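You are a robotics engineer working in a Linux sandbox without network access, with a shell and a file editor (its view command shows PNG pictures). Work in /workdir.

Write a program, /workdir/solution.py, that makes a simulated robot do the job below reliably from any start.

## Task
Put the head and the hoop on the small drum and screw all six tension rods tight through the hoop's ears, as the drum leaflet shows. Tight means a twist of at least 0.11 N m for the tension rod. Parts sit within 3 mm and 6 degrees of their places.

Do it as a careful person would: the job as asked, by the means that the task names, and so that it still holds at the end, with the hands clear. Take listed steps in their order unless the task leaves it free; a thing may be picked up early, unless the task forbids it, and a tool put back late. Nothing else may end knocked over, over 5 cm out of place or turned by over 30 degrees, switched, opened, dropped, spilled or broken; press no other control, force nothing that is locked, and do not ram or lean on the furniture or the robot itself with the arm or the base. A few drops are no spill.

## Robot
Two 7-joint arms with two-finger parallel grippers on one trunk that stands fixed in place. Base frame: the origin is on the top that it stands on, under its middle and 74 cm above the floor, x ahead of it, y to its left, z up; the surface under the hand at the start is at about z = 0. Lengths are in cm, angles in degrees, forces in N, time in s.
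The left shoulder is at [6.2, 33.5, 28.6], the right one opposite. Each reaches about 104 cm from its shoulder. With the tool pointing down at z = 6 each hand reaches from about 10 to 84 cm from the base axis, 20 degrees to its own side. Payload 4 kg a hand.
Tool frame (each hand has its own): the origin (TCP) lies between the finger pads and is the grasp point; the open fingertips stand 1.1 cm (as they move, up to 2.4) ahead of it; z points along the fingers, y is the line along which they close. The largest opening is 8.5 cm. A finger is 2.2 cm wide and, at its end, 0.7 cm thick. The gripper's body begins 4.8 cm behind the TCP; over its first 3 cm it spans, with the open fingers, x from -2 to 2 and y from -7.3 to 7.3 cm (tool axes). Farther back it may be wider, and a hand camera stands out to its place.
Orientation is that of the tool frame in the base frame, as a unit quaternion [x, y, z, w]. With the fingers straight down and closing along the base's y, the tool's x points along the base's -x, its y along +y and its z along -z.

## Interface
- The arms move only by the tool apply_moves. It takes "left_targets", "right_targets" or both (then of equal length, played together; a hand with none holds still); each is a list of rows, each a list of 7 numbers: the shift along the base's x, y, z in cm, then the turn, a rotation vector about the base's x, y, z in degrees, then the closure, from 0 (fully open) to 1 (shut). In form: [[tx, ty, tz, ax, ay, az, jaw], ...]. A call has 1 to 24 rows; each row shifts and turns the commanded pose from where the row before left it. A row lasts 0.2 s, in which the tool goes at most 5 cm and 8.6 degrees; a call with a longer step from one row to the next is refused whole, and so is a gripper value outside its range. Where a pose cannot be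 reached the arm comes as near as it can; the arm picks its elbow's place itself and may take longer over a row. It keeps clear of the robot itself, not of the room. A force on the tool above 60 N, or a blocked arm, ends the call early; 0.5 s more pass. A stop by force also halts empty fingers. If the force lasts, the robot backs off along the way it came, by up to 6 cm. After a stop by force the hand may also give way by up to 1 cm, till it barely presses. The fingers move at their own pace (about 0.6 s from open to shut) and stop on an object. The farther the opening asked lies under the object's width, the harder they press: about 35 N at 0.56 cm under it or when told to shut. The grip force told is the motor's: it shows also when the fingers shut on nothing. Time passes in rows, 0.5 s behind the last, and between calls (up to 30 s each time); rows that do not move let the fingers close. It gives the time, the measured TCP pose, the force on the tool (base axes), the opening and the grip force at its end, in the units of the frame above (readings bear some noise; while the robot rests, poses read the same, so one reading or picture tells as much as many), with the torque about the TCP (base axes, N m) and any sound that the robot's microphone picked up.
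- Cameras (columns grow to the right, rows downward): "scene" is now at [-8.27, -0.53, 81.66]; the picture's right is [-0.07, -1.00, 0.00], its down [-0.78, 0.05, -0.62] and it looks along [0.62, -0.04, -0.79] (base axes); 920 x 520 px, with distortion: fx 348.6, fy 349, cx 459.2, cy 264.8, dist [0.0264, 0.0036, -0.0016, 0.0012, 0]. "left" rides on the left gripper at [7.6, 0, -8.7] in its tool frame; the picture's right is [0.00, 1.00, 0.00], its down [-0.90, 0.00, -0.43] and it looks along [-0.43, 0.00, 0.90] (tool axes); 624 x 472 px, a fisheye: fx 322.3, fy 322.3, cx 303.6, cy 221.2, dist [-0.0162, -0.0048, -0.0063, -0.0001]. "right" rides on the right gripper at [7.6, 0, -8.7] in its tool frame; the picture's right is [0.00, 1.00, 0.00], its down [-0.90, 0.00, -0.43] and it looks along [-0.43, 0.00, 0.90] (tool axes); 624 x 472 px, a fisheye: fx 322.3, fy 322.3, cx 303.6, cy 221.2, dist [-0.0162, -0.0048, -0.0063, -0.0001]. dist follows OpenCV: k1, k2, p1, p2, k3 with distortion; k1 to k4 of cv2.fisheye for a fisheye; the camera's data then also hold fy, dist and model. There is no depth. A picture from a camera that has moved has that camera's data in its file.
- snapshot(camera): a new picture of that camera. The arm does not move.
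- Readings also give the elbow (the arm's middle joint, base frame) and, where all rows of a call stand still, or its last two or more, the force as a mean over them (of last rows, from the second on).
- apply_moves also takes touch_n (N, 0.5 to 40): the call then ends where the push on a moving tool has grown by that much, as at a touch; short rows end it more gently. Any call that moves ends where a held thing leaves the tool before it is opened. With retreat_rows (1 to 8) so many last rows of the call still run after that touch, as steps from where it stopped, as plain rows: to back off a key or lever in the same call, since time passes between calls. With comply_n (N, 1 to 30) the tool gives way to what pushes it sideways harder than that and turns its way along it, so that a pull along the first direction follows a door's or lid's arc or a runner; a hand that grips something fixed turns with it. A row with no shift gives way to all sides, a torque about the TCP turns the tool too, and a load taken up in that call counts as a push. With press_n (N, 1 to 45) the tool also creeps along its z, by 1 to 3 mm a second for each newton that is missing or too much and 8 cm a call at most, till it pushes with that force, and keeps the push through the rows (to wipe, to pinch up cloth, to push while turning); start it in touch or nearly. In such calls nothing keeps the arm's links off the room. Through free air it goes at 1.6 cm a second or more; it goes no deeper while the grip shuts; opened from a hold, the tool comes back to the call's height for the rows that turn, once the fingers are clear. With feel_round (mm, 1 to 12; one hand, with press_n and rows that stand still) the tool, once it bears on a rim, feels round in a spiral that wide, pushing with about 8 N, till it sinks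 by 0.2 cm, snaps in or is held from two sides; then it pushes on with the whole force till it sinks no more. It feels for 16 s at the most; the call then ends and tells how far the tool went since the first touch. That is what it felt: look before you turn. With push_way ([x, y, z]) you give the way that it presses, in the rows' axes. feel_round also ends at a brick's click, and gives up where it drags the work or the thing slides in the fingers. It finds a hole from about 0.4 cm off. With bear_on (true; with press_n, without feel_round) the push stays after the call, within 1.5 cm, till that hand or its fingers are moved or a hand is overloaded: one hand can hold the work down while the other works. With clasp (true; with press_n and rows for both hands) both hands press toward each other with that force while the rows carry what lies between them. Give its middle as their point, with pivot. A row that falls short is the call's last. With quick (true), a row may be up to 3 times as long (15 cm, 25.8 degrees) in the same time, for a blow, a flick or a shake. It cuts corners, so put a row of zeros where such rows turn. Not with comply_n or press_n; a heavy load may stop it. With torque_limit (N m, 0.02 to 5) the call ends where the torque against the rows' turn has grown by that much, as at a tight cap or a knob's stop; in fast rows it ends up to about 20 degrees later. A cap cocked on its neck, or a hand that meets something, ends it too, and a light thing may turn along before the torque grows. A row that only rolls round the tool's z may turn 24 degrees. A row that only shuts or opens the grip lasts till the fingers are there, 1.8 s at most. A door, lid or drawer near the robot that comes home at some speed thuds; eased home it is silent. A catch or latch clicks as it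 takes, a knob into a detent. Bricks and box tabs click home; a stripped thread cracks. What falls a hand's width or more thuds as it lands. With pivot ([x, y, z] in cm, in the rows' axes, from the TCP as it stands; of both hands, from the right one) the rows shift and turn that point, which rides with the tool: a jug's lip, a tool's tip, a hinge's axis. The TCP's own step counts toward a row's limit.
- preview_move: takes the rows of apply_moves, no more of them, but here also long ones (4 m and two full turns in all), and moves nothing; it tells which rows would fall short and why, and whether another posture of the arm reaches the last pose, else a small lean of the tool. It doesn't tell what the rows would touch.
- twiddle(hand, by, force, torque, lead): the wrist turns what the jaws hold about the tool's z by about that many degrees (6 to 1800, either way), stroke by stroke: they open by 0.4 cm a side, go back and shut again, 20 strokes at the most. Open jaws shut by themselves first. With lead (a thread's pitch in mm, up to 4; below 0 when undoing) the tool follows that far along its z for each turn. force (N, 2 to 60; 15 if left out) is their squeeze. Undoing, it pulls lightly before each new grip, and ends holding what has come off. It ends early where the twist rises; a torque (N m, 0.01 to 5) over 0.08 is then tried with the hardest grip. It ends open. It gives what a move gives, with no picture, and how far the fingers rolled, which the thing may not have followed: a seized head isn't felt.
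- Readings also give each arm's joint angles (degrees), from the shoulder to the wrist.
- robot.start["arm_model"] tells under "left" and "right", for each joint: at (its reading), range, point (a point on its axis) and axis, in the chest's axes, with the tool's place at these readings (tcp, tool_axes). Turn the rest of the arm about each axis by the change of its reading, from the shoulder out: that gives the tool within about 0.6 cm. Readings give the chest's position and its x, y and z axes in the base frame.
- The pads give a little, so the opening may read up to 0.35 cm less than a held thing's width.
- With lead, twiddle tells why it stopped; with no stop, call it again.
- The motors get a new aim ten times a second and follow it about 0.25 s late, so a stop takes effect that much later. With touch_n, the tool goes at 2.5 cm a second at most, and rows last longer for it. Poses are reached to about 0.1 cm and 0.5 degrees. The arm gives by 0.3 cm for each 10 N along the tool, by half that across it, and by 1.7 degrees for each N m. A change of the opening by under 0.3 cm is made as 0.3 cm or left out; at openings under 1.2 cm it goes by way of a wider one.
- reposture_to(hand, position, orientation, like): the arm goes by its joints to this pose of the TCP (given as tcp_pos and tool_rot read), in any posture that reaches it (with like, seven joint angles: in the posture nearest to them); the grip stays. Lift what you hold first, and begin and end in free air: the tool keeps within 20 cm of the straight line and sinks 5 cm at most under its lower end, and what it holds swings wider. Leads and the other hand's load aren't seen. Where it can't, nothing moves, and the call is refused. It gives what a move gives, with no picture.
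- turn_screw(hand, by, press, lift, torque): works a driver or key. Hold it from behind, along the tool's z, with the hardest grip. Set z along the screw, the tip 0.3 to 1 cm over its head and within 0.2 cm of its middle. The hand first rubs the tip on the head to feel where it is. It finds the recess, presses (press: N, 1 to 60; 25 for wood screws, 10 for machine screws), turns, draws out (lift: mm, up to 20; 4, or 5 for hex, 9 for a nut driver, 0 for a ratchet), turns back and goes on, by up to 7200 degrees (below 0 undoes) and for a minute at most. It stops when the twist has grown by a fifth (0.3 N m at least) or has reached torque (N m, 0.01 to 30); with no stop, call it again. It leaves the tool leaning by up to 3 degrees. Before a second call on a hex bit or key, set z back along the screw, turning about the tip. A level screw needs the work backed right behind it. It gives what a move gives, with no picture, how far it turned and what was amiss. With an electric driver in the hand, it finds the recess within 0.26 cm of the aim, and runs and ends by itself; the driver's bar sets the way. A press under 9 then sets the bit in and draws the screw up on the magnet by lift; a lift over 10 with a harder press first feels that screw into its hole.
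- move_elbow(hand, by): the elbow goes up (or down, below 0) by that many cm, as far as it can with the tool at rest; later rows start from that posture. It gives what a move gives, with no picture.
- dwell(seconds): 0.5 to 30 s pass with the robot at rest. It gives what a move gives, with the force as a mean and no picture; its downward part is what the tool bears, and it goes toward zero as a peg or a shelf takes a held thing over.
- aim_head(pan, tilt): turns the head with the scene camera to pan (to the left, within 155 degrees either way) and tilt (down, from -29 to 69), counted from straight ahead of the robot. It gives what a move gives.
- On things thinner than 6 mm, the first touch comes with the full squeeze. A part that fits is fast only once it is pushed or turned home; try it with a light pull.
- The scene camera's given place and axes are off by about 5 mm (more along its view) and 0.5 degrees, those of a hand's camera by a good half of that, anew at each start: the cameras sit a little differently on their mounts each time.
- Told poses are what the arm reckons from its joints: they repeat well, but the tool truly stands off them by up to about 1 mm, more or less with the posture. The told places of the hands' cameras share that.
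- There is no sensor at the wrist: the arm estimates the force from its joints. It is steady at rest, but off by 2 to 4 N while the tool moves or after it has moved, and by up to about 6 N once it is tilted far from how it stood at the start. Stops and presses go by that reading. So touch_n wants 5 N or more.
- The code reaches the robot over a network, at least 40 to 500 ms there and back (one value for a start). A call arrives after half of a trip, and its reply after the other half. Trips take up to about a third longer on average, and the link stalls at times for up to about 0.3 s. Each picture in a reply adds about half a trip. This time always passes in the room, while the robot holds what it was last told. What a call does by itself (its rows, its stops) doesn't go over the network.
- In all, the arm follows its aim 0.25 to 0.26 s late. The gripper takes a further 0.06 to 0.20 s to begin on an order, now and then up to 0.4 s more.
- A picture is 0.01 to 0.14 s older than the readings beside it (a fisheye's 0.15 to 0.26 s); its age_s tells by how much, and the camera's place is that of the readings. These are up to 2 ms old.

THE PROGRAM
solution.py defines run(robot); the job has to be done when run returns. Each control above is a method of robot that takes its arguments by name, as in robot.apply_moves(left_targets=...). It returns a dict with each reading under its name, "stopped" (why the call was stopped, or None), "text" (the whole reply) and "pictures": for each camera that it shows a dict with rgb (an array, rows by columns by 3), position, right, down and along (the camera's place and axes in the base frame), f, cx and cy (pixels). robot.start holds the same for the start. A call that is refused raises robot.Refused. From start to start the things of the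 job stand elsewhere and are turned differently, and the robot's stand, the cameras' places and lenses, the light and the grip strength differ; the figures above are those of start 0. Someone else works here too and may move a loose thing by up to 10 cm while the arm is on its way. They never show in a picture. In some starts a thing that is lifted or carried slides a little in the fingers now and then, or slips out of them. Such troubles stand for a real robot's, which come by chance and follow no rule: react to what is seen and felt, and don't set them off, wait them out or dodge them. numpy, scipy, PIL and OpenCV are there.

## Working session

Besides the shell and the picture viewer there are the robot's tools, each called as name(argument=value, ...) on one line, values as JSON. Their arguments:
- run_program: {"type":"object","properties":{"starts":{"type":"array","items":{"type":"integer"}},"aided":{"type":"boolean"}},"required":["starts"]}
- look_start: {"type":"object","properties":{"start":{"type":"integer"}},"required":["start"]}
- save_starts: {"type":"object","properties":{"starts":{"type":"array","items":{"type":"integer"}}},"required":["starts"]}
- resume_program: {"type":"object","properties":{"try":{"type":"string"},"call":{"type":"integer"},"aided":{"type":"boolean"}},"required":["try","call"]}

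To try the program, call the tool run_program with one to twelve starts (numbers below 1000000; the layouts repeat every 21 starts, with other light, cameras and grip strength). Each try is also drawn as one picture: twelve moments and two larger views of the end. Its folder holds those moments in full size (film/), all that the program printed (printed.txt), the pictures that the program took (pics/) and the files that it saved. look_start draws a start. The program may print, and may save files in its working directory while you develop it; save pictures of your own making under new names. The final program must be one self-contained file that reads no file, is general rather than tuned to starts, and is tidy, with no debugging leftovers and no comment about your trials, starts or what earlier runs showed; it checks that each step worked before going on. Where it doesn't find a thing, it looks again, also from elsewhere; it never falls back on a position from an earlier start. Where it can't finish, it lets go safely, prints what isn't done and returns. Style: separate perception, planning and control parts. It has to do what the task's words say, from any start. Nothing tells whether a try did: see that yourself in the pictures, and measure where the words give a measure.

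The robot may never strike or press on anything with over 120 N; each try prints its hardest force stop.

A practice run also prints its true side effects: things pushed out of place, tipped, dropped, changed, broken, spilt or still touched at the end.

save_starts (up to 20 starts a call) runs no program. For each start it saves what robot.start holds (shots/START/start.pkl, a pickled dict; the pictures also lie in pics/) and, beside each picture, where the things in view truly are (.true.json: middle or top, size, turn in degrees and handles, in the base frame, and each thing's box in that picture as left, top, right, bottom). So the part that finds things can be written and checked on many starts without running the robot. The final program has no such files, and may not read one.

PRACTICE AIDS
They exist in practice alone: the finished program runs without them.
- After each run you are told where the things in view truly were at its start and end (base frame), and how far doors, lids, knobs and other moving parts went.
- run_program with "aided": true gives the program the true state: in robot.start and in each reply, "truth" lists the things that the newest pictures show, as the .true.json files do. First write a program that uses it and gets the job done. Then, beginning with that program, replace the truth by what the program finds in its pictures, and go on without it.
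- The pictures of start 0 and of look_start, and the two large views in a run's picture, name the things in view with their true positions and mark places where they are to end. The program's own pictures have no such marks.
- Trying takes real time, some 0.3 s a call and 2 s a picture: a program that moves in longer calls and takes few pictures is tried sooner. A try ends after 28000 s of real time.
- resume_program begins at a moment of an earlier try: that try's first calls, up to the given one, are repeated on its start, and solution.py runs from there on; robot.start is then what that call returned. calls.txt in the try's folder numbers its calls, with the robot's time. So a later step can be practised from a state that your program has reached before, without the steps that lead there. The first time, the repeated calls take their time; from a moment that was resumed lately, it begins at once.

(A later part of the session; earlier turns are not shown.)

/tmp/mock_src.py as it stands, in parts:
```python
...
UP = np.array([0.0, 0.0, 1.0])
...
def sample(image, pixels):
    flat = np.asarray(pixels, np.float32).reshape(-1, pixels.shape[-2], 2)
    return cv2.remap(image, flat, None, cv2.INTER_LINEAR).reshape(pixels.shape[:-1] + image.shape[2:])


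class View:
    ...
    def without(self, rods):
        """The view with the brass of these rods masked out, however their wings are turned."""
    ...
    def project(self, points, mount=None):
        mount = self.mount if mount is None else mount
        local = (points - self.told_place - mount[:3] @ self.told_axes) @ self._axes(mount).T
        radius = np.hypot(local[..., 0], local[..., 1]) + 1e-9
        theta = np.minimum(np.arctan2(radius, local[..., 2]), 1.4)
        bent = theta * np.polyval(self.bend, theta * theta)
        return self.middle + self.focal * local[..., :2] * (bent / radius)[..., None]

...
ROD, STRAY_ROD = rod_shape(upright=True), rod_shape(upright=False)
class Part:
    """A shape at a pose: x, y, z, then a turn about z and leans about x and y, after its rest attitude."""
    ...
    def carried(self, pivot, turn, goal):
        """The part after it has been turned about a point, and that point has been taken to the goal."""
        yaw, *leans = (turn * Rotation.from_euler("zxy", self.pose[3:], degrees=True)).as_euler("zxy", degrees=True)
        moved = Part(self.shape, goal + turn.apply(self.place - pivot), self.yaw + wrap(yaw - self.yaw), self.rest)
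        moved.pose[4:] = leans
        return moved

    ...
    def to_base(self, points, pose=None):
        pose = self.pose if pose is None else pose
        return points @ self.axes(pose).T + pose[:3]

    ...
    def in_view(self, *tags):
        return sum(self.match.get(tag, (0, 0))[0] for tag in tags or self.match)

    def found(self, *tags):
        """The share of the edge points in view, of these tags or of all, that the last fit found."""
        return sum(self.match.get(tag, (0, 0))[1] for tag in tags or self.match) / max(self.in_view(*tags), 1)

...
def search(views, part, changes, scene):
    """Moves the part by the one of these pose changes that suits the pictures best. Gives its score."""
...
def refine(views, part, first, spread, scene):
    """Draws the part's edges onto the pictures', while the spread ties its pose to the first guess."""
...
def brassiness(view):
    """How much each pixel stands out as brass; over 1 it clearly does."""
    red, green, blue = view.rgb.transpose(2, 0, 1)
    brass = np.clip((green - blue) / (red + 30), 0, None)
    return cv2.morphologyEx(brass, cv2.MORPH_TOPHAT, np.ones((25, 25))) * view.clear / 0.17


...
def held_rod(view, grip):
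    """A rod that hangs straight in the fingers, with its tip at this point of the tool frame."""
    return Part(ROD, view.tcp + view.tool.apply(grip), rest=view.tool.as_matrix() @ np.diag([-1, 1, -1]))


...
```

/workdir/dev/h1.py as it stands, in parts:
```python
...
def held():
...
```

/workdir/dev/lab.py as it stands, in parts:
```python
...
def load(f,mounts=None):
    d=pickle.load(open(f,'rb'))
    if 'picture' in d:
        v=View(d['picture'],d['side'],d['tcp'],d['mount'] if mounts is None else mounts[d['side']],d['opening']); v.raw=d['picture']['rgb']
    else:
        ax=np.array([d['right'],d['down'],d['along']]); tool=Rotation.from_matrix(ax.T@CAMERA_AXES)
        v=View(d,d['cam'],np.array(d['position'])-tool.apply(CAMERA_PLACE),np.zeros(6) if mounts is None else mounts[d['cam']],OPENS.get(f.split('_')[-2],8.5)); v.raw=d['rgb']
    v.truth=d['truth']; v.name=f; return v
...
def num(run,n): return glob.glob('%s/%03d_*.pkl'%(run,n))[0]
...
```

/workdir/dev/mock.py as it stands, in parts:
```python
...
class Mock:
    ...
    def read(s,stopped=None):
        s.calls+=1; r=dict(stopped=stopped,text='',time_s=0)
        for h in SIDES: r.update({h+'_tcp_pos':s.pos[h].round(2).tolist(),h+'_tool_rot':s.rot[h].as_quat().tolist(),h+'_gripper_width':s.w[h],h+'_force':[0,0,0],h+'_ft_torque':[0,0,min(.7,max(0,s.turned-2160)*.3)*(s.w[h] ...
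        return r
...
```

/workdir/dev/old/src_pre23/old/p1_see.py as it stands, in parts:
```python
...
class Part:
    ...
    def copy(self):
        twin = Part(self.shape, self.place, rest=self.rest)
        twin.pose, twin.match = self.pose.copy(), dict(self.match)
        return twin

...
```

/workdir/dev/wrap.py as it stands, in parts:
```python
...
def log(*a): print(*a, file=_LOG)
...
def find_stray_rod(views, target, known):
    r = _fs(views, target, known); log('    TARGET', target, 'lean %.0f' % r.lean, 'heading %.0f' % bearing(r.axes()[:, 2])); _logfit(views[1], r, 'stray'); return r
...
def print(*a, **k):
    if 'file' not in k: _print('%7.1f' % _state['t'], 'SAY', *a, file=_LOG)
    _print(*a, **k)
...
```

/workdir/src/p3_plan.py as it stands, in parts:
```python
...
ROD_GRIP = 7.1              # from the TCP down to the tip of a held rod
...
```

View /workdir/dev/v.png

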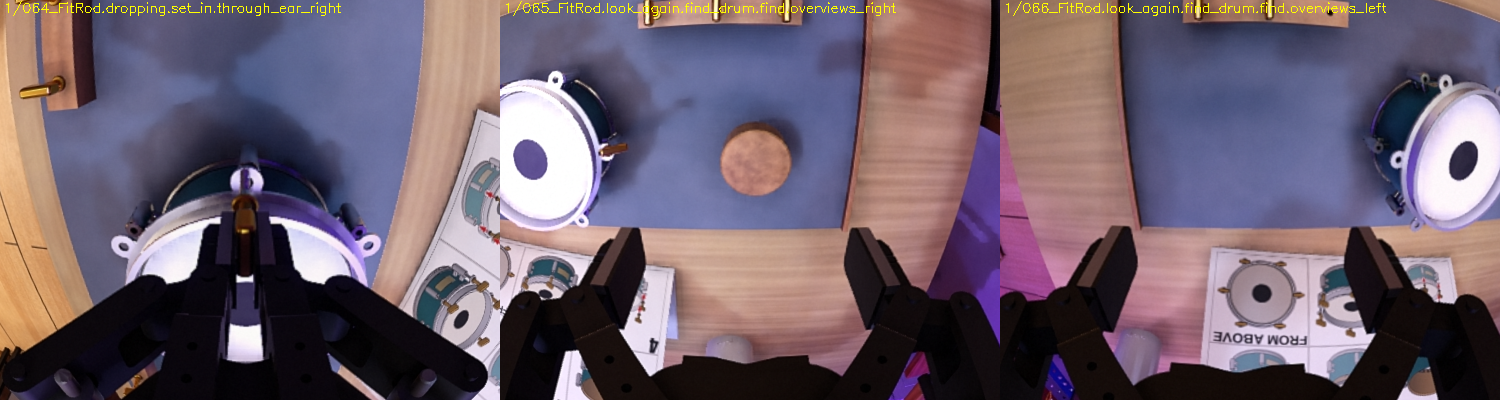

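```bash
cd /workdir; cat > dev/h2.py <<'E'
exec(open('/workdir/dev/lab.py').read())
H=pickle.load(open('/tmp/held.pkl','rb'))
def joint(view, grip):
    best=[]
    for slide in (-0.3,0.4,1.1):
        rod = held_rod(view, grip + slide*UP)
        wing = rod.to_base(5.8*UP); x,y,z = view.tool.as_matrix().T
        base=np.array([rod.carried(wing, Rotation.from_rotvec(a*y,degrees=True), wing).pose for a in np.arange(-10,10.1,1.0)])-rod.pose
        sh=np.array([[*(a*x+b*y+c*z),0,0,0] for a in np.arange(-.5,.51,.06) for b in (-.06,0,.06) for c in np.arange(-.36,.37,.09)])
        search([view],rod,(base[:,None]+sh).reshape(-1,6),())
        refine([view],rod,rod.pose.copy(),np.array([.15,.15,.15,0,2,2]),())
        best.append(rod)
    return max(best,key=Part.found)
if __name__=='__main__':
  for k,(f,t,o) in enumerate(H):
    if t['tilt']<2 and k%8: continue
    v=load(f); g=ROD_GRIP*UP; s=''
    for fn in (find_held_rod,joint):
        t0=time.time(); r=fn(v,g); e=v.tool.inv().apply(r.to_base(3.25*UP)-t['centre'])
        s+=' | e %5.2f %5.2f %5.2f lean %.1f f%.2f n%d'%(*e,r.lean,r.found(),r.in_view())
    print(f[14:30],t['tilt'],'%5.1f'%(-o[2]-3.85),s)
E
python3 dev/h2.py
```

```text
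017_start11/027_ 0   0.3  | e  0.06 -0.00  0.02 lean 0.3 f0.57 n131 | e  0.19 -0.03 -0.18 lean 2.0 f0.69 n128
017_start11/083_ 1   0.3  | e  0.14 -0.05 -0.05 lean 0.7 f0.58 n129 | e  0.22 -0.05 -0.17 lean 2.4 f0.63 n125
017_start22/039_ 1   0.0  | e  0.03 -0.07 -0.02 lean 0.4 f0.57 n126 | e -0.03 -0.07  0.05 lean 0.0 f0.58 n125
017_start24/027_ 0   0.0  | e -0.07 -0.07  0.08 lean 0.5 f0.60 n126 | e -0.08 -0.07  0.08 lean 0.5 f0.60 n126
017_start24/078_ 0  -0.0  | e -0.09 -0.07  0.05 lean 0.2 f0.68 n125 | e -0.08 -0.07  0.03 lean 0.2 f0.69 n124
017_start26/055_ 0  -0.0  | e -0.06  0.07  0.03 lean 0.2 f0.61 n128 | e -0.14  0.06  0.15 lean 0.6 f0.68 n127
017_start26/067_ 2   1.2  | e -0.15  0.06  0.15 lean 1.7 f0.73 n142 | e -0.18  0.06  0.20 lean 1.7 f0.75 n142
017_start26/068_ 2   1.2  | e -0.07  0.01 -0.09 lean 1.1 f0.66 n138 | e -0.08  0.02 -0.07 lean 1.0 f0.66 n138
017_start28/027_ 0   0.2  | e -0.09 -0.06 -0.09 lean 0.1 f0.54 n127 | e  0.00 -0.06 -0.25 lean 2.1 f0.63 n119
017_start28/065_ 0   0.0  | e -0.03 -0.05 -0.06 lean 0.3 f0.62 n125 | e -0.07 -0.06 -0.05 lean 0.6 f0.70 n124
017_start4/041_F 1   0.2  | e -0.04 -0.06 -0.07 lean 0.6 f0.65 n129 | e -0.07 -0.06 -0.01 lean 1.0 f0.62 n130
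017_start9/027_F 0  -0.0  | e -0.04  0.02  0.04 lean 0.2 f0.62 n119 | e -0.09  0.02  0.12 lean 0.6 f0.64 n120
017_start9/061_F 0  -0.1  | e -0.05  0.05  0.05 lean 0.8 f0.62 n120 | e -0.12  0.05  0.09 lean 0.1 f0.69 n117
019_start23/035_ 0   0.0  | e  0.01 -0.00 -0.06 lean 0.1 f0.46 n127 | e -0.08  0.02  0.08 lean 0.8 f0.61 n127
019_start26/027_ 0   0.3  | e  0.07  0.03 -0.06 lean 0.1 f0.57 n130 | e  0.13  0.03 -0.16 lean 2.2 f0.62 n123
019_start26/043_ 0  -0.0  | e -0.00  0.02 -0.04 lean 0.2 f0.53 n128 | e -0.01  0.03 -0.11 lean 2.9 f0.59 n118
019_start29/035_ 1  -0.0  | e -0.12 -0.03  0.17 lean 0.3 f0.60 n124 | e -0.13 -0.03  0.19 lean 0.3 f0.60 n124
019_start31/027_ 0  -0.0  | e  0.05  0.00 -0.05 lean 0.2 f0.57 n129 | e -0.06  0.02  0.07 lean 0.5 f0.55 n128
019_start31/043_ 0  -0.0  | e -0.00  0.06 -0.08 lean 0.3 f0.64 n127 | e -0.08  0.05  0.01 lean 0.4 f0.69 n127
019_start33/035_ 0  -0.1  | e  0.01 -0.04  0.16 lean 0.7 f0.62 n125 | e  0.01 -0.04  0.13 lean 0.3 f0.66 n122
019_start34/027_ 0  -0.1  | e -0.02  0.01 -0.05 lean 0.6 f0.61 n125 | e -0.06  0.01  0.01 lean 0.8 f0.69 n125
019_start34/043_ 0   0.1  | e -0.04 -0.06 -0.13 lean 0.5 f0.67 n129 | e -0.04 -0.06 -0.17 lean 0.1 f0.70 n126
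019_start35/035_ 1   0.0  | e  0.01 -0.01 -0.04 lean 0.4 f0.56 n130 | e -0.02 -0.01 -0.00 lean 0.4 f0.57 n130
019_start36/027_ 0  -0.0  | e -0.00  0.05 -0.04 lean 0.3 f0.63 n130 | e -0.03  0.05 -0.03 lean 0.5 f0.66 n128
019_start36/043_ 1  -0.1  | e  0.00  0.02 -0.02 lean 0.7 f0.66 n130 | e -0.03  0.02  0.01 lean 0.4 f0.66 n129
019_start38/035_ 0   0.1  | e -0.01  0.08 -0.00 lean 0.2 f0.62 n124 | e -0.01  0.08 -0.01 lean 0.2 f0.63 n124
019_start38/046_ 2  -0.2  | e -0.30 -0.06  0.37 lean 0.7 f0.61 n127 | e -0.17 -0.06  0.19 lean 1.3 f0.67 n125
019_start38/047_ 2   0.0  | e  0.04  0.03 -0.23 lean 3.9 f0.58 n125 | e -0.02  0.03 -0.16 lean 4.1 f0.59 n125
019_start38/056_ 0  -0.0  | e -0.05 -0.06 -0.01 lean 0.2 f0.50 n126 | e -0.17 -0.07  0.11 lean 0.5 f0.54 n125
019_start4/039_F 0  -0.1  | e -0.01 -0.02  0.05 lean 0.1 f0.63 n125 | e  0.01 -0.02 -0.10 lean 3.3 f0.67 n113
020_start0/063_F 1   0.0  | e  0.03 -0.03 -0.05 lean 0.6 f0.62 n125 | e  0.13 -0.01 -0.22 lean 2.5 f0.60 n120
020_start1/051_F 0  -0.1  | e -0.04 -0.01 -0.05 lean 0.2 f0.57 n121 | e -0.06 -0.02 -0.14 lean 3.1 f0.56 n108
020_start2/031_F 0  -0.0  | e  0.06  0.02 -0.00 lean 0.1 f0.49 n123 | e -0.04  0.08 -0.00 lean 3.6 f0.66 n110
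020_start7/046_F 0   0.0  | e  0.12 -0.03 -0.08 lean 0.3 f0.44 n124 | e -0.01 -0.02  0.10 lean 0.1 f0.53 n125
020_start7/082_F 0   0.1  | e -0.08 -0.01  0.02 lean 0.2 f0.70 n120 | e  0.02 -0.01 -0.20 lean 2.8 f0.70 n114
020_start7/110_F 0  -0.0  | e  0.04  0.00  0.03 lean 0.2 f0.53 n122 | e  0.07 -0.00 -0.05 lean 2.0 f0.53 n116
023_start0/135_F 1  -0.1  | e  0.07 -0.07 -0.03 lean 0.2 f0.71 n126 | e  0.03 -0.08 -0.00 lean 0.6 f0.69 n125
023_start1/043_F 5  -0.3  | e -0.18 -0.06 -0.08 lean 1.4 f0.77 n128 | e -0.34 -0.06  0.20 lean 3.8 f0.75 n133
023_start1/044_F 5  -0.4  | e -0.10 -0.02 -0.08 lean 1.4 f0.71 n130 | e -0.09 -0.02  0.01 lean 4.3 f0.70 n135
023_start1/048_F 5  -0.4  | e -0.51  0.04  0.38 lean 0.1 f0.63 n123 | e -0.16 -0.00  0.12 lean 4.4 f0.79 n136
023_start1/049_F 5  -0.3  | e -0.54 -0.04  0.31 lean 0.0 f0.52 n122 | e -0.15 -0.06  0.02 lean 4.6 f0.66 n135
023_start1/055_F 6  -0.3  | e -0.56 -0.00  0.31 lean 0.3 f0.59 n123 | e -0.09 -0.02 -0.15 lean 2.5 f0.78 n132
023_start1/056_F 6  -0.4  | e -0.61  0.03  0.33 lean 0.2 f0.60 n123 | e -0.18  0.03  0.01 lean 5.3 f0.73 n138
023_start1/062_F 6  -0.3  | e -0.26 -0.01 -0.04 lean 2.0 f0.67 n129 | e -0.22 -0.01  0.01 lean 5.2 f0.72 n138
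023_start1/063_F 6  -0.4  | e -0.45 -0.01  0.16 lean 0.5 f0.63 n123 | e -0.14 -0.04 -0.02 lean 5.2 f0.64 n137
023_start1/173_F 0  -0.1  | e -0.17 -0.10  0.11 lean 0.3 f0.64 n122 | e -0.25 -0.09  0.18 lean 1.1 f0.69 n121
023_start1/213_F 0   0.1  | e  0.14  0.04 -0.08 lean 0.1 f0.55 n124 | e  0.06  0.04  0.02 lean 0.6 f0.60 n124
023_start2/098_F 1   0.2  | e -0.03 -0.00  0.12 lean 0.1 f0.58 n125 | e  0.07 -0.00 -0.14 lean 3.7 f0.68 n117
023_start2/116_F 4   0.0  | e -0.14 -0.02  0.10 lean 3.9 f0.69 n135 | e -0.08  0.01  0.03 lean 3.8 f0.64 n136
023_start2/117_F 4  -0.0  | e -0.02 -0.02  0.03 lean 3.8 f0.66 n139 | e -0.03 -0.01  0.04 lean 3.9 f0.68 n140
023_start4/079_F 0   1.1  | e -0.04 -0.00 -0.03 lean 0.1 f0.70 n141 | e  0.04 -0.00 -0.19 lean 2.0 f0.70 n135
023_start4/095_F 3  -0.1  | e -0.08 -0.07 -0.05 lean 0.3 f0.62 n130 | e -0.04 -0.07 -0.07 lean 0.3 f0.62 n131
023_start4/098_F 3  -0.0  | e -0.01 -0.05 -0.09 lean 0.2 f0.70 n130 | e -0.02 -0.05  0.03 lean 3.1 f0.75 n135
023_start4/099_F 3  -0.1  | e -0.09  0.01 -0.03 lean 0.2 f0.61 n128 | e -0.12  0.02  0.12 lean 3.3 f0.68 n136
023_start4/121_F 0   0.9  | e -0.08  0.02  0.07 lean 0.2 f0.67 n140 | e  0.01  0.01 -0.14 lean 2.6 f0.69 n131
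```

```bash
cd /workdir; cat > dev/s6.py <<'E'
exec(open('/workdir/dev/lab.py').read())
out=[]
k=0
for run in sorted(glob.glob('/workdir/runs/023_*')):
    L=open(run+'/log.txt').read().split('\n')
    for i,l in enumerate(L):
        m=re.match(r'\s+TARGET \[(.*?)\]',l)
        if m:
            k+=1
            if k%2!=int(sys.argv[1]): continue
            n=int(L[i+1].split()[2]); vs=[load(num(run,n-1)),load(num(run,n))]; target=np.array(m[1].split(),float)
            T=[u for v in vs for u in v.truth if 'rod' in u['name']]
            known=[Part(ROD,np.array(u['centre'],float)-3.3*UP) for u in T if u['tilt']<2 and (abs(u['centre'][2]-4.7)<.2 or abs(u['centre'][2]-10)<.4)]
            r=find_stray_rod(vs,target,known); c=r.to_base(3.25*UP); t=min(T,key=lambda t:np.linalg.norm(c-t['centre']))
            P=r.to_base(np.array([[x,0,z] for x in (-.8,0,.8) for z in (5.5,6.1)]+[[0,0,3.6],[0,0,4.4]]))
            b=[(sample(brassiness(v.without(known)),v.project(P))) for v in vs]
            print(run[-2:],n,'%s err %.1f tilt %s/%.0f f %.2f wing %.2f/%d brass'%('TRUE ' if np.linalg.norm(c-t['centre'])<.7 else 'false',np.linalg.norm(c-t['centre']),t['tilt'],r.lean,r.found(),r.found('wing'),r.in_view('wing')),np.median(b,1),flush=True)
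E
export OMP_NUM_THREADS=1; (python3 dev/s6.py 0 > /tmp/o0 2>&1 & python3 dev/s6.py 1 > /tmp/o1 2>&1; wait); cat /tmp/o0 /tmp/o1 | sort -k3,3 -k9,9
```

```text
t2 96 TRUE  err 0.2 tilt 126/118 f 0.55 wing 0.44/95 brass [1.34 1.61]
t1 229 TRUE  err 0.2 tilt 36/36 f 0.61 wing 0.80/89 brass [1.19 0.83]
t4 162 TRUE  err 0.2 tilt 82/88 f 0.64 wing 0.69/91 brass [1.9  2.07]
t0 90 TRUE  err 0.1 tilt 94/91 f 0.66 wing 0.94/99 brass [1.1  0.14]
t1 41 TRUE  err 0.3 tilt 116/120 f 0.66 wing 0.87/84 brass [0.72 1.63]
t2 114 TRUE  err 0.2 tilt 115/120 f 0.66 wing 0.88/82 brass [0.6  1.02]
t2 58 TRUE  err 0.3 tilt 94/97 f 0.67 wing 0.67/96 brass [1.49 0.54]
t4 56 TRUE  err 0.2 tilt 94/90 f 0.67 wing 0.85/101 brass [0.37 0.91]
t0 62 TRUE  err 0.1 tilt 94/93 f 0.68 wing 0.77/99 brass [1.24 0.14]
t4 148 TRUE  err 0.1 tilt 39/39 f 0.70 wing 0.65/96 brass [1.44 1.13]
t4 114 TRUE  err 0.2 tilt 94/89 f 0.71 wing 0.67/94 brass [1.64 0.39]
t4 189 TRUE  err 0.1 tilt 39/38 f 0.71 wing 0.66/95 brass [1.35 1.07]
t4 205 TRUE  err 0.1 tilt 38/39 f 0.71 wing 0.78/95 brass [1.35 1.11]
t4 41 TRUE  err 0.3 tilt 94/92 f 0.71 wing 0.85/100 brass [0.28 1.1 ]
t0 118 TRUE  err 0.1 tilt 94/92 f 0.73 wing 0.93/99 brass [1.03 0.14]
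t0 42 TRUE  err 0.2 tilt 94/89 f 0.74 wing 0.93/98 brass [0.35 1.51]
t0 105 TRUE  err 0.0 tilt 94/92 f 0.75 wing 0.91/101 brass [1.18 0.12]
t4 261 TRUE  err 0.1 tilt 39/38 f 0.75 wing 0.87/95 brass [1.08 1.15]
t4 219 TRUE  err 0.1 tilt 38/38 f 0.78 wing 0.93/95 brass [1.22 0.96]
t4 247 TRUE  err 0.1 tilt 38/38 f 0.78 wing 0.92/95 brass [1.03 1.  ]
t0 77 TRUE  err 0.2 tilt 94/96 f 0.79 wing 0.92/101 brass [1.2  0.14]
t4 233 TRUE  err 0.1 tilt 38/37 f 0.80 wing 0.89/96 brass [1.15 1.22]
t4 175 TRUE  err 0.2 tilt 39/40 f 0.81 wing 0.93/97 brass [1.37 1.03]
t4 93 TRUE  err 0.1 tilt 39/39 f 0.81 wing 0.90/97 brass [1.67 1.  ]
t4 134 TRUE  err 0.0 tilt 39/37 f 0.84 wing 0.88/96 brass [1.45 1.02]
t0 133 TRUE  err 0.2 tilt 94/95 f 0.87 wing 0.96/97 brass [0.15 1.26]
t2 76 TRUE  err 0.1 tilt 94/93 f 0.91 wing 0.94/97 brass [0.8  1.91]
t1 211 TRUE  err 0.1 tilt 94/91 f 0.95 wing 0.98/94 brass [2.07 0.31]
t0 75 false err 6.6 tilt 0/94 f 0.39 wing 0.32/93 brass [0. 0.]
t2 56 false err 11.0 tilt 94/74 f 0.40 wing 0.48/73 brass [0.   0.03]
t0 153 false err 4.1 tilt 0/117 f 0.41 wing 0.44/27 brass [0. 0.]
t0 103 false err 7.1 tilt 0/109 f 0.42 wing 0.41/71 brass [0. 0.]
t1 39 false err 11.3 tilt 116/119 f 0.44 wing 0.48/65 brass [0. 0.]
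t2 94 false err 6.7 tilt 0/115 f 0.44 wing 0.38/89 brass [0. 0.]
t4 39 false err 11.9 tilt 94/114 f 0.44 wing 0.41/69 brass [0. 0.]
t0 60 false err 7.1 tilt 0/110 f 0.47 wing 0.43/72 brass [0. 0.]
t4 54 false err 11.9 tilt 94/113 f 0.48 wing 0.45/67 brass [0. 0.]
```

```bash
cd /workdir && ls && ls dev dev/old && wc -l src/*.py && cat dev/build.sh
```

```text
dev
pics
runs
shots
solution.py
src
start0
dev:
aided1.py
base.py
build.sh
cam.py
crop.py
ctl.py
ed.py
elbow.py
h1.py
h2.py
lab.py
leaf.png
mock.py
mont.py
mounts.pkl
old
pairs.py
s1.py
s2.py
s3.py
s4.py
s5.py
s6.py
sc0.png
sc1.png
sc2.png
sc3.png
slides.py
t1.py
t2.py
t3.py
t4.py
tw.py
tw2.py
tw3.py
v.png
v1.png
v2.png
wrap.py
x_1.py
x_2.py
x_3.py
x_key.py
x_room.py

dev/old:
dims.py
final_021.py
src_021
src_pre23
t1.py
t10.py
t11.py
t12.py
t2.py
t3.py
t4.py
t5.py
t6.py
t7.py
t8.py
t9.py
   76 src/p0_head.py
  344 src/p1_see.py
  267 src/p2_find.py
  209 src/p3_plan.py
  818 src/p4_control.py
 1714 total
#!/bin/sh
# usage: build.sh [extra files]   (none: the final file)
cd /workdir && cat src/p0_head.py src/p1_see.py src/p2_find.py src/p3_plan.py src/p4_control.py "$@" > solution.py && python3 -c "import ast;ast.parse(open('solution.py').read())" && wc -l solution.py
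```

```bash
cd /workdir && cat src/p0_head.py src/p1_see.py
```

```text
"""Assembles a small drum: head, hoop and six tension rods screwed tight.

Lengths are in cm and angles in degrees, in the robot's base frame. The file has
three parts: perception (edge models of the parts, fitted to the pictures of the
hand cameras), planning (where the hands go) and control (the moves and the job).
"""
import copy
from dataclasses import dataclass, replace
from functools import partial

import cv2
import numpy as np
from scipy.optimize import least_squares
from scipy.spatial.transform import Rotation

SIDES = ("left", "right")
SIGN = {"left": 1.0, "right": -1.0}
OTHER = {"left": "right", "right": "left"}
UP = np.array([0.0, 0.0, 1.0])
OPEN = 8.5

# A hand's camera in its tool frame: the place, and the picture's right, down and along.
CAMERA_PLACE = np.array([7.6, 0.0, -8.7])
CAMERA_AXES = np.array([[0.0, 1.0, 0.0], [-0.9026, 0.0, -0.4305], [-0.4305, 0.0, 0.9026]])
MOUNT_SCATTER = np.array([0.25, 0.25, 0.4, 0.4, 0.4, 0.4])

# Sizes of the parts and the heights at which they rest.
FELT_Z = 1.0
TRAY = np.array([[-14.5, -39.0], [18.5, 39.0]])     # its corners, from the shell
RIM_Z = 9.5                 # top of the shell
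LUG_RADIUS = 9.3            # circle of the lugs and of the hoop's ears
LUG_TOP_Z = 7.2
LUG_MOUTH_Z = 6.9           # where a rod's tip meets the thread
HEAD_RADIUS = 8.26
HEAD_HEIGHT = 1.4
HEAD_STAND_Z = 5.2          # top of the head on its stand
HEAD_SEATED_Z = 9.7
HOOP_WALL_RADIUS = 8.0
HOOP_HEIGHT = 2.1
HOOP_SEATED_Z = 11.1
EAR_Z = 9.3                 # top of an ear of the seated hoop
ROD_LENGTH = 6.5
ROD_WAIST = 4.0             # from its tip to the middle of its stem
RACK_TOP_Z = 4.4
ROD_RACKED_Z = 1.4          # tip of a rod that stands in its rack
ROD_SEATED_Z = 6.3
THREAD_TURN = 6 * 360.0     # from the lug's mouth to the seat
TIGHT_TWIST = 0.11          # N m
TWIST_WANDER = 0.2          # by so much the wrist's reading of a twist may be off


def unit(angle):
    """The level unit vector at this angle from the x axis."""
    return np.array([np.cos(np.radians(angle)), np.sin(np.radians(angle)), 0.0])


def bearing(vector):
    return float(np.degrees(np.arctan2(vector[1], vector[0])))


def wrap(angle, period=360.0):
    return (angle + period / 2) % period - period / 2


def at_height(point, z):
    return np.array([point[0], point[1], z], float)


def gap(a, b):
    """The level distance between two points."""
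    return float(np.hypot(a[0] - b[0], a[1] - b[1]))


def fingertip(opening):
    """How far the fingertips stand ahead of the TCP at this opening."""
    return 2.4 - 0.018 * opening ** 2


# ---------------------------------------------------------------- perception: pictures

def grain_of(rgb, clear):
    """Edge direction at each pixel as a doubled-angle vector, of length near 1 at clear edges."""
    tone = np.sqrt(rgb + 12.0)
    gx = cv2.Sobel(tone, cv2.CV_32F, 1, 0, scale=0.125)
    gy = cv2.Sobel(tone, cv2.CV_32F, 0, 1, scale=0.125)
    xx, yy, xy = (gx * gx).sum(-1), (gy * gy).sum(-1), (gx * gy).sum(-1)
    scale = (xx + yy + 0.35 ** 2) ** -0.85 * clear
    return np.dstack([(xx - yy) * scale, 2 * xy * scale])


def sample(image, pixels):
    flat = np.asarray(pixels, np.float32).reshape(-1, pixels.shape[-2], 2)
    return cv2.remap(image, flat, None, cv2.INTER_LINEAR).reshape(pixels.shape[:-1] + image.shape[2:])


class View:
    """A picture of a hand's fisheye camera, with the pose of that hand.

    mount is the camera's mounting error (shift and turn in its own axes); calibration
    sets it in place. The fingers, at this opening, are masked out.
    """

    def __init__(self, picture, side, tcp, mount, opening):
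        self.side, self.tcp, self.mount = side, np.array(tcp, float), mount
        self.rgb = cv2.GaussianBlur(np.asarray(picture["rgb"], np.float32), (0, 0), 0.6)
        self.told_axes = np.array([picture["right"], picture["down"], picture["along"]], float)
        self.tool = Rotation.from_matrix(self.told_axes.T @ CAMERA_AXES)
        self.told_place = self.tcp + self.tool.apply(CAMERA_PLACE)
        self.focal = np.array([picture["f"], picture.get("fy", picture["f"])], float)
        self.middle = np.array([picture["cx"], picture["cy"]], float)
        self.bend = [*np.array(picture["dist"], float)[3::-1], 1.0]
        self.clear = self._clear_pixels(opening)
        self.grain = grain_of(self.rgb, self.clear)

    @property
    def place(self):
        return self.told_place + self.mount[:3] @ self.told_axes

    def _masked(self, clear):
        twin = copy.copy(self)
        twin.clear, twin.grain = clear, grain_of(self.rgb, clear)
        return twin

    def with_fingers(self):
        return self._masked(self._clear_pixels(None))

    def without(self, rods):
        """The view with the brass of these rods masked out, however their wings are turned."""
        clear = self.clear.copy()
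        for rod in rods:
            ends = rod.to_base(np.outer((3.5, 6.0), UP))
            width = 3.4 * self.focal[0] / np.linalg.norm(ends[1] - self.place)
            cv2.line(clear, *map(tuple, np.round(self.project(ends)).astype(int).tolist()), 0.0, int(width) + 1)
        return self._masked(clear)

    def _axes(self, mount):
        return Rotation.from_rotvec(mount[3:], degrees=True).as_matrix() @ self.told_axes

    def project(self, points, mount=None):
        mount = self.mount if mount is None else mount
        local = (points - self.told_place - mount[:3] @ self.told_axes) @ self._axes(mount).T
        radius = np.hypot(local[..., 0], local[..., 1]) + 1e-9
        theta = np.minimum(np.arctan2(radius, local[..., 2]), 1.4)
        bent = theta * np.polyval(self.bend, theta * theta)
        return self.middle + self.focal * local[..., :2] * (bent / radius)[..., None]

    def on_level(self, pixel, z):
        """Where the ray through this pixel meets the level z."""
        flat = (np.asarray(pixel, float) - self.middle) / self.focal
        theta = bent = np.linalg.norm(flat) + 1e-9
        for _ in range(6):
            theta = bent / np.polyval(self.bend, min(theta, 1.4) ** 2)
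        ray = np.append(np.sin(theta) * flat / bent, np.cos(theta)) @ self._axes(self.mount)
        return self.place + ray * (z - self.place[2]) / min(ray[2], -0.05)

    def _clear_pixels(self, opening):
        """1 where neither the gripper nor the edge of the lens is in the way."""
        clear = np.zeros(self.rgb.shape[:2], np.float32)
        cv2.circle(clear, tuple(int(c) for c in self.middle), int(self.focal[0]), 1.0, -1)
        clear[:3] = clear[-3:] = clear[:, :3] = clear[:, -3:] = 0
        if opening is not None:
            half, tip = opening / 2, fingertip(opening) + 0.05
            finger = np.array([[0.95, half - 0.05, tip], [0.95, half + 0.95, tip], [1.3, half + 1.6, tip - 1.2],
                               [1.6, half + 2.4, tip - 4.2], [2.1, 7.6, -4.0], [2.1, 7.6, -8.0], [2.1, 0, -8.0],
                               [2.1, 0, -4.0], [-1.1, half - 0.15, tip - 3.7], [-1.1, half - 0.05, tip]])
            for mirror in (1, -1):
                outline = self.project(self.tcp + self.tool.apply(finger * [1, mirror, 1]))
                cv2.fillPoly(clear, [np.round(outline).astype(np.int32)], 0.0)
        return clear

    def trace(self, points, tangents):
        """Pixels of edge points given in the base frame, and the edges' normals in the picture."""
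        pixels = self.project(points)
        along = self.project(points + 0.02 * tangents) - pixels
        along /= np.linalg.norm(along, axis=-1, keepdims=True) + 1e-12
        return pixels, along[..., ::-1] * [1, -1]

    def agreement(self, points, tangents):
        """For each edge point, how well the picture shows an edge of the right direction there."""
        pixels, normals = self.trace(points, tangents)
        grain, nx, ny = sample(self.grain, pixels), normals[..., 0], normals[..., 1]
        return grain[..., 0] * (nx * nx - ny * ny) + grain[..., 1] * 2 * nx * ny

    def edge_offsets(self, pixels, normals, reach):
        """Distance along each normal to the likeliest edge in the picture, and that edge's contrast."""
        steps = np.arange(-reach * 2.5 - 1, reach * 2.5 + 1.01, 0.5)
        line = pixels[:, None] + steps[None, :, None] * normals[:, None]
        along = normals[:, None, ::-1] * [1, -1]
        profile = sum(sample(self.rgb, line + k * along) for k in (-0.8, 0, 0.8)) / 3
        slope = np.linalg.norm(profile[:, 2:] - profile[:, :-2], axis=-1)
        before, here, after = slope[:, :-2], slope[:, 1:-1], slope[:, 2:]
        places = steps[2:-2]
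        merit = np.sqrt(here) * np.exp(-0.5 * (places / reach) ** 2) * (here >= before) * (here >= after)
        best = (np.arange(len(pixels)), merit.argmax(1))
        bend = np.minimum(before[best] + after[best] - 2 * here[best], -1e-6)
        offsets = places[best[1]] + 0.25 * np.clip((before[best] - after[best]) / bend, -1, 1)
        return offsets, here[best] * (merit[best] > 0)


# ---------------------------------------------------------------- perception: models of the parts

class Shape:
    """A part's edges in its own frame, and the upright tubes with which it hides other edges."""

    def __init__(self, radius=0.0, proof=()):
        self.radius = radius    # of the circle at the part's top
        self.proof = proof      # groups of edges, each of which must be found where it is in view
        self.points, self.tangents, self.tags = np.zeros((0, 3)), np.zeros((0, 3)), np.zeros(0, object)
        self.tubes, self.lumps = [], []

    def _add(self, tag, points, tangents):
        self.points = np.vstack([self.points, points])
        self.tangents = np.vstack([self.tangents, tangents])
        self.tags = np.append(self.tags, [tag] * len(points))

    def circle(self, tag, radius, z, centre=(0, 0, 0), arc=(0, 360)):
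        angles = np.arange(*arc, min(20.0, 22.5 / radius))
        spokes = np.array([unit(angle) for angle in angles])
        self._add(tag, centre + radius * spokes + z * UP, np.cross(UP, spokes))

    def line(self, tag, start, end):
        span = np.subtract(end, start)
        shares = np.linspace(0.1, 0.9, int(max(8, 6 * np.linalg.norm(span))))
        self._add(tag, start + shares[:, None] * span, [span] * len(shares))

    def tube(self, inner, outer, bottom, top, centre=(0, 0, 0)):
        self.tubes.append((centre[0], centre[1], inner, outer, bottom, top))

    def lump(self, tag, corners):
        """A convex piece whose outline is an edge; it hides the lumps that are added after it."""
        self.lumps.append((tag, np.array(corners, float)))

    def hides(self, points, eye):
        hidden = np.zeros(len(points), bool)
        ray = eye - points
        rise = np.where(np.abs(ray[:, 2]) < 1e-6, 1e-6, ray[:, 2])
        for x, y, inner, outer, bottom, top in self.tubes:
            ends = np.clip((np.array([[bottom + 0.02], [top - 0.02]]) - points[:, 2]) / rise, 0, 1)
            a, b = points[:, :2] - (x, y) + ends[..., None] * ray[:, :2]
            span = b - a
            share = np.clip(-(a * span).sum(1) / ((span * span).sum(1) + 1e-9), 0, 1)
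            nearest = np.linalg.norm(a + share[:, None] * span, axis=1)
            farthest = np.maximum(np.linalg.norm(a, axis=1), np.linalg.norm(b, axis=1))
            hidden |= (ends[0] != ends[1]) & (nearest < outer - 0.005) & (farthest > inner + 0.005)
        return hidden


def cylinder(radius, bottom, top, centre=(0, 0, 0)):
    return [centre + radius * unit(angle) + z * UP for angle in range(0, 360, 15) for z in (bottom, top)]


def finger_shape():
    """The pads of the fully open fingers, in the tool frame."""
    shape = Shape(proof=[("pad",)])
    corners = np.array([[0.855, 5.10, 1.08], [0.855, 4.58, 1.08], [0.835, 4.27, 1.08], [-1.035, 4.26, 1.08],
                        [1.115, 4.895, -2.62], [1.115, 4.385, -2.62], [-0.985, 4.2, -1.52]])
    for mirror in (1, -1):
        for start, end in ((0, 1), (2, 3), (0, 4), (1, 5), (3, 6)):
            shape.line("pad", corners[start] * [1, mirror, 1], corners[end] * [1, mirror, 1])
    return shape


def shell_shape():
    """Origin at the middle of the rim; lugs at 0, 60, ... degrees."""
    shape, lug_top = Shape(7.25, [("rim",), ("lug", "bore")]), LUG_TOP_Z - RIM_Z
    shape.circle("rim", 7.53, 0)
    shape.circle("rim", 6.98, -0.4)
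    shape.tube(6.98, 7.53, FELT_Z - RIM_Z, -0.4)
    for angle in range(0, 360, 60):
        centre = LUG_RADIUS * unit(angle)
        shape.circle("lug", 0.6, lug_top, centre)
        shape.circle("bore", 0.23, lug_top, centre)
        shape.lump("tube", cylinder(0.6, lug_top - 3.2, lug_top, centre))
    return shape


def head_shape():
    """Origin at the middle of the spot."""
    shape = Shape(2.38, [("spot",), ("ring",)])
    shape.circle("spot", 2.38, 0)
    shape.circle("ring", HEAD_RADIUS, -0.7)
    shape.tube(0, 7.7, -0.7, 0)
    shape.tube(0, HEAD_RADIUS, -HEAD_HEIGHT, -0.7)
    return shape


def hoop_shape():
    """Origin at the middle of the top; ears at 0, 60, ... degrees."""
    shape, ear_top = Shape(8.05, [("top", "flange"), ("ear", "eye")]), EAR_Z - HOOP_SEATED_Z
    shape.circle("top", 8.34, -0.05)
    shape.circle("top", 7.81, 0)
    shape.tube(7.81, 8.34, -0.25, -0.05)
    shape.tube(7.81, 8.1, ear_top, -0.25)
    shape.tube(7.81, 8.72, -HOOP_HEIGHT, ear_top - 0.05)
    for angle in range(0, 360, 60):
        centre = LUG_RADIUS * unit(angle)
        shape.circle("ear", 0.92, ear_top, centre, (angle - 100, angle + 101))
        shape.circle("eye", 0.33, ear_top, centre)
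        shape.tube(0.33, 0.92, -HOOP_HEIGHT, ear_top, centre)
        shape.circle("flange", 8.72, ear_top - 0.05, arc=(angle + 8, angle + 53))
    return shape


def rod_shape(upright):
    """Origin at the tip; the wing lies along x. An upright rod also shows the edges on top of its wing."""
    shape = Shape(proof=[("wing", "facet", "end", "stem", "collar", "shank")])
    for sign in (1, -1) if upright else ():
        shape.line("facet", (-1.155, sign * 0.175, ROD_LENGTH), (1.155, sign * 0.175, ROD_LENGTH))
        for x, z in ((1.155, ROD_LENGTH), (1.27, ROD_LENGTH - 0.05)):
            shape.line("end", (sign * x, -0.2, z), (sign * x, 0.2, z))
    ball = [0.3 * (np.cos(np.radians(rise)) * unit(angle) + np.sin(np.radians(rise)) * UP)
            for angle in range(0, 360, 45) for rise in (-90, -45, 0, 45, 90)]
    core = [(x, y, z) for x in (-1.07, 1.07) for y in (-0.08, 0.08) for z in (5.4, 6.2)]
    shape.lump("wing", [np.add(corner, spoke) for corner in core for spoke in ball])
    shape.lump("stem", cylinder(0.3, 3.2, 5.1))
    shape.lump("collar", cylinder(0.6, 3.0, 3.2))
    shape.lump("shank", cylinder(0.25, 0.0, 3.0))
    return shape


def slab_shape():
    """A wide block that hides whatever is below its origin."""
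    shape = Shape()
    shape.tube(0, 500, -20, 0)
    return shape


FINGERS, SHELL, HEAD, HOOP, SLAB = finger_shape(), shell_shape(), head_shape(), hoop_shape(), slab_shape()
ROD, STRAY_ROD = rod_shape(upright=True), rod_shape(upright=False)


class Part:
    """A shape at a pose: x, y, z, then a turn about z and leans about x and y, after its rest attitude."""

    def __init__(self, shape, place, yaw=0.0, rest=np.eye(3)):
        self.shape, self.rest = shape, rest
        self.pose = np.array([*place, yaw, 0.0, 0.0], float)
        self.match = {}         # tag: (edge points in view, edge points found) in the last fit

    @property
    def place(self):
        return self.pose[:3].copy()

    @property
    def yaw(self):
        return float(self.pose[3])

    @property
    def lean(self):
        return float(np.degrees(np.arccos(np.clip(self.axes()[2, 2], -1, 1))))

    def at(self, z):
        """The part lying level at this height."""
        return Part(self.shape, at_height(self.place, z), self.yaw, self.rest)

    def carried(self, pivot, turn, goal):
        """The part after it has been turned about a point, and that point has been taken to the goal."""
        yaw, *leans = (turn * Rotation.from_euler("zxy", self.pose[3:], degrees=True)).as_euler("zxy", degrees=True)
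        moved = Part(self.shape, goal + turn.apply(self.place - pivot), self.yaw + wrap(yaw - self.yaw), self.rest)
        moved.pose[4:] = leans
        return moved

    def axes(self, pose=None):
        pose = self.pose if pose is None else pose
        return Rotation.from_euler("zxy", pose[..., 3:], degrees=True).as_matrix() @ self.rest

    def to_base(self, points, pose=None):
        pose = self.pose if pose is None else pose
        return points @ self.axes(pose).T + pose[:3]

    def to_own(self, points):
        return (points - self.pose[:3]) @ self.axes()

    def in_view(self, *tags):
        return sum(self.match.get(tag, (0, 0))[0] for tag in tags or self.match)

    def found(self, *tags):
        """The share of the edge points in view, of these tags or of all, that the last fit found."""
        return sum(self.match.get(tag, (0, 0))[1] for tag in tags or self.match) / max(self.in_view(*tags), 1)

    def is_seen(self, share=0.45):
        groups = [tags for tags in self.shape.proof if self.in_view(*tags) >= 15]
        return bool(groups) and all(self.found(*tags) >= share for tags in groups)

    def outlines(self, view):
        """Each lump's outline as a ring of its corners, in the part's frame and in the picture."""
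        for tag, corners in self.shape.lumps:
            pixels = view.project(self.to_base(corners)).astype(np.float32)
            ring = cv2.convexHull(pixels, returnPoints=False)[:, 0]
            yield tag, corners[ring], pixels[ring]

    def edges(self, view, scene=()):
        """The edge points that this view shows, in the part's frame, with their tangents and tags."""
        points, tangents, tags = [self.shape.points], [self.shape.tangents], [self.shape.tags]
        rods = np.zeros(view.clear.shape, np.float32)
        for other in scene:
            for _, _, pixels in other.outlines(view) if other.shape is ROD else ():
                cv2.fillConvexPoly(rods, np.round(pixels).astype(np.int32), 1.0)
        rods = cv2.dilate(rods, np.ones((3, 3)))
        cover = rods.copy()
        for tag, corners, pixels in self.outlines(view):
            closed = np.vstack([corners, corners[:1]])
            walk = np.append(0, np.cumsum(np.linalg.norm(np.roll(pixels, -1, 0) - pixels, axis=1) + 1e-3))
            marks = np.arange(0, walk[-1], 3.0 if self.shape is SHELL else 2.0)
            here, there = (np.stack([np.interp((marks + d) % walk[-1], walk, c) for c in closed.T], 1) for d in (0, 0.7))
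            free = sample(cover, view.project(self.to_base(here))) < 0.01
            points.append(here[free])
            tangents.append((there - here)[free])
            tags.append(np.full(free.sum(), tag, object))
            cv2.fillConvexPoly(cover, np.round(pixels).astype(np.int32), 1.0)
        points, tangents, tags = np.vstack(points), np.vstack(tangents), np.concatenate(tags)
        in_base = self.to_base(points)
        shown = sample(view.clear - rods, view.project(in_base)) > 0.99
        for other in (self, *scene):
            shown &= ~other.shape.hides(other.to_own(in_base), other.to_own(view.place))
        tangents = tangents / (np.linalg.norm(tangents, axis=1, keepdims=True) + 1e-9)
        return points[shown], tangents[shown], tags[shown]


RACK_TOP = Part(SLAB, (RACK_TOP_Z - 0.1) * UP)
```

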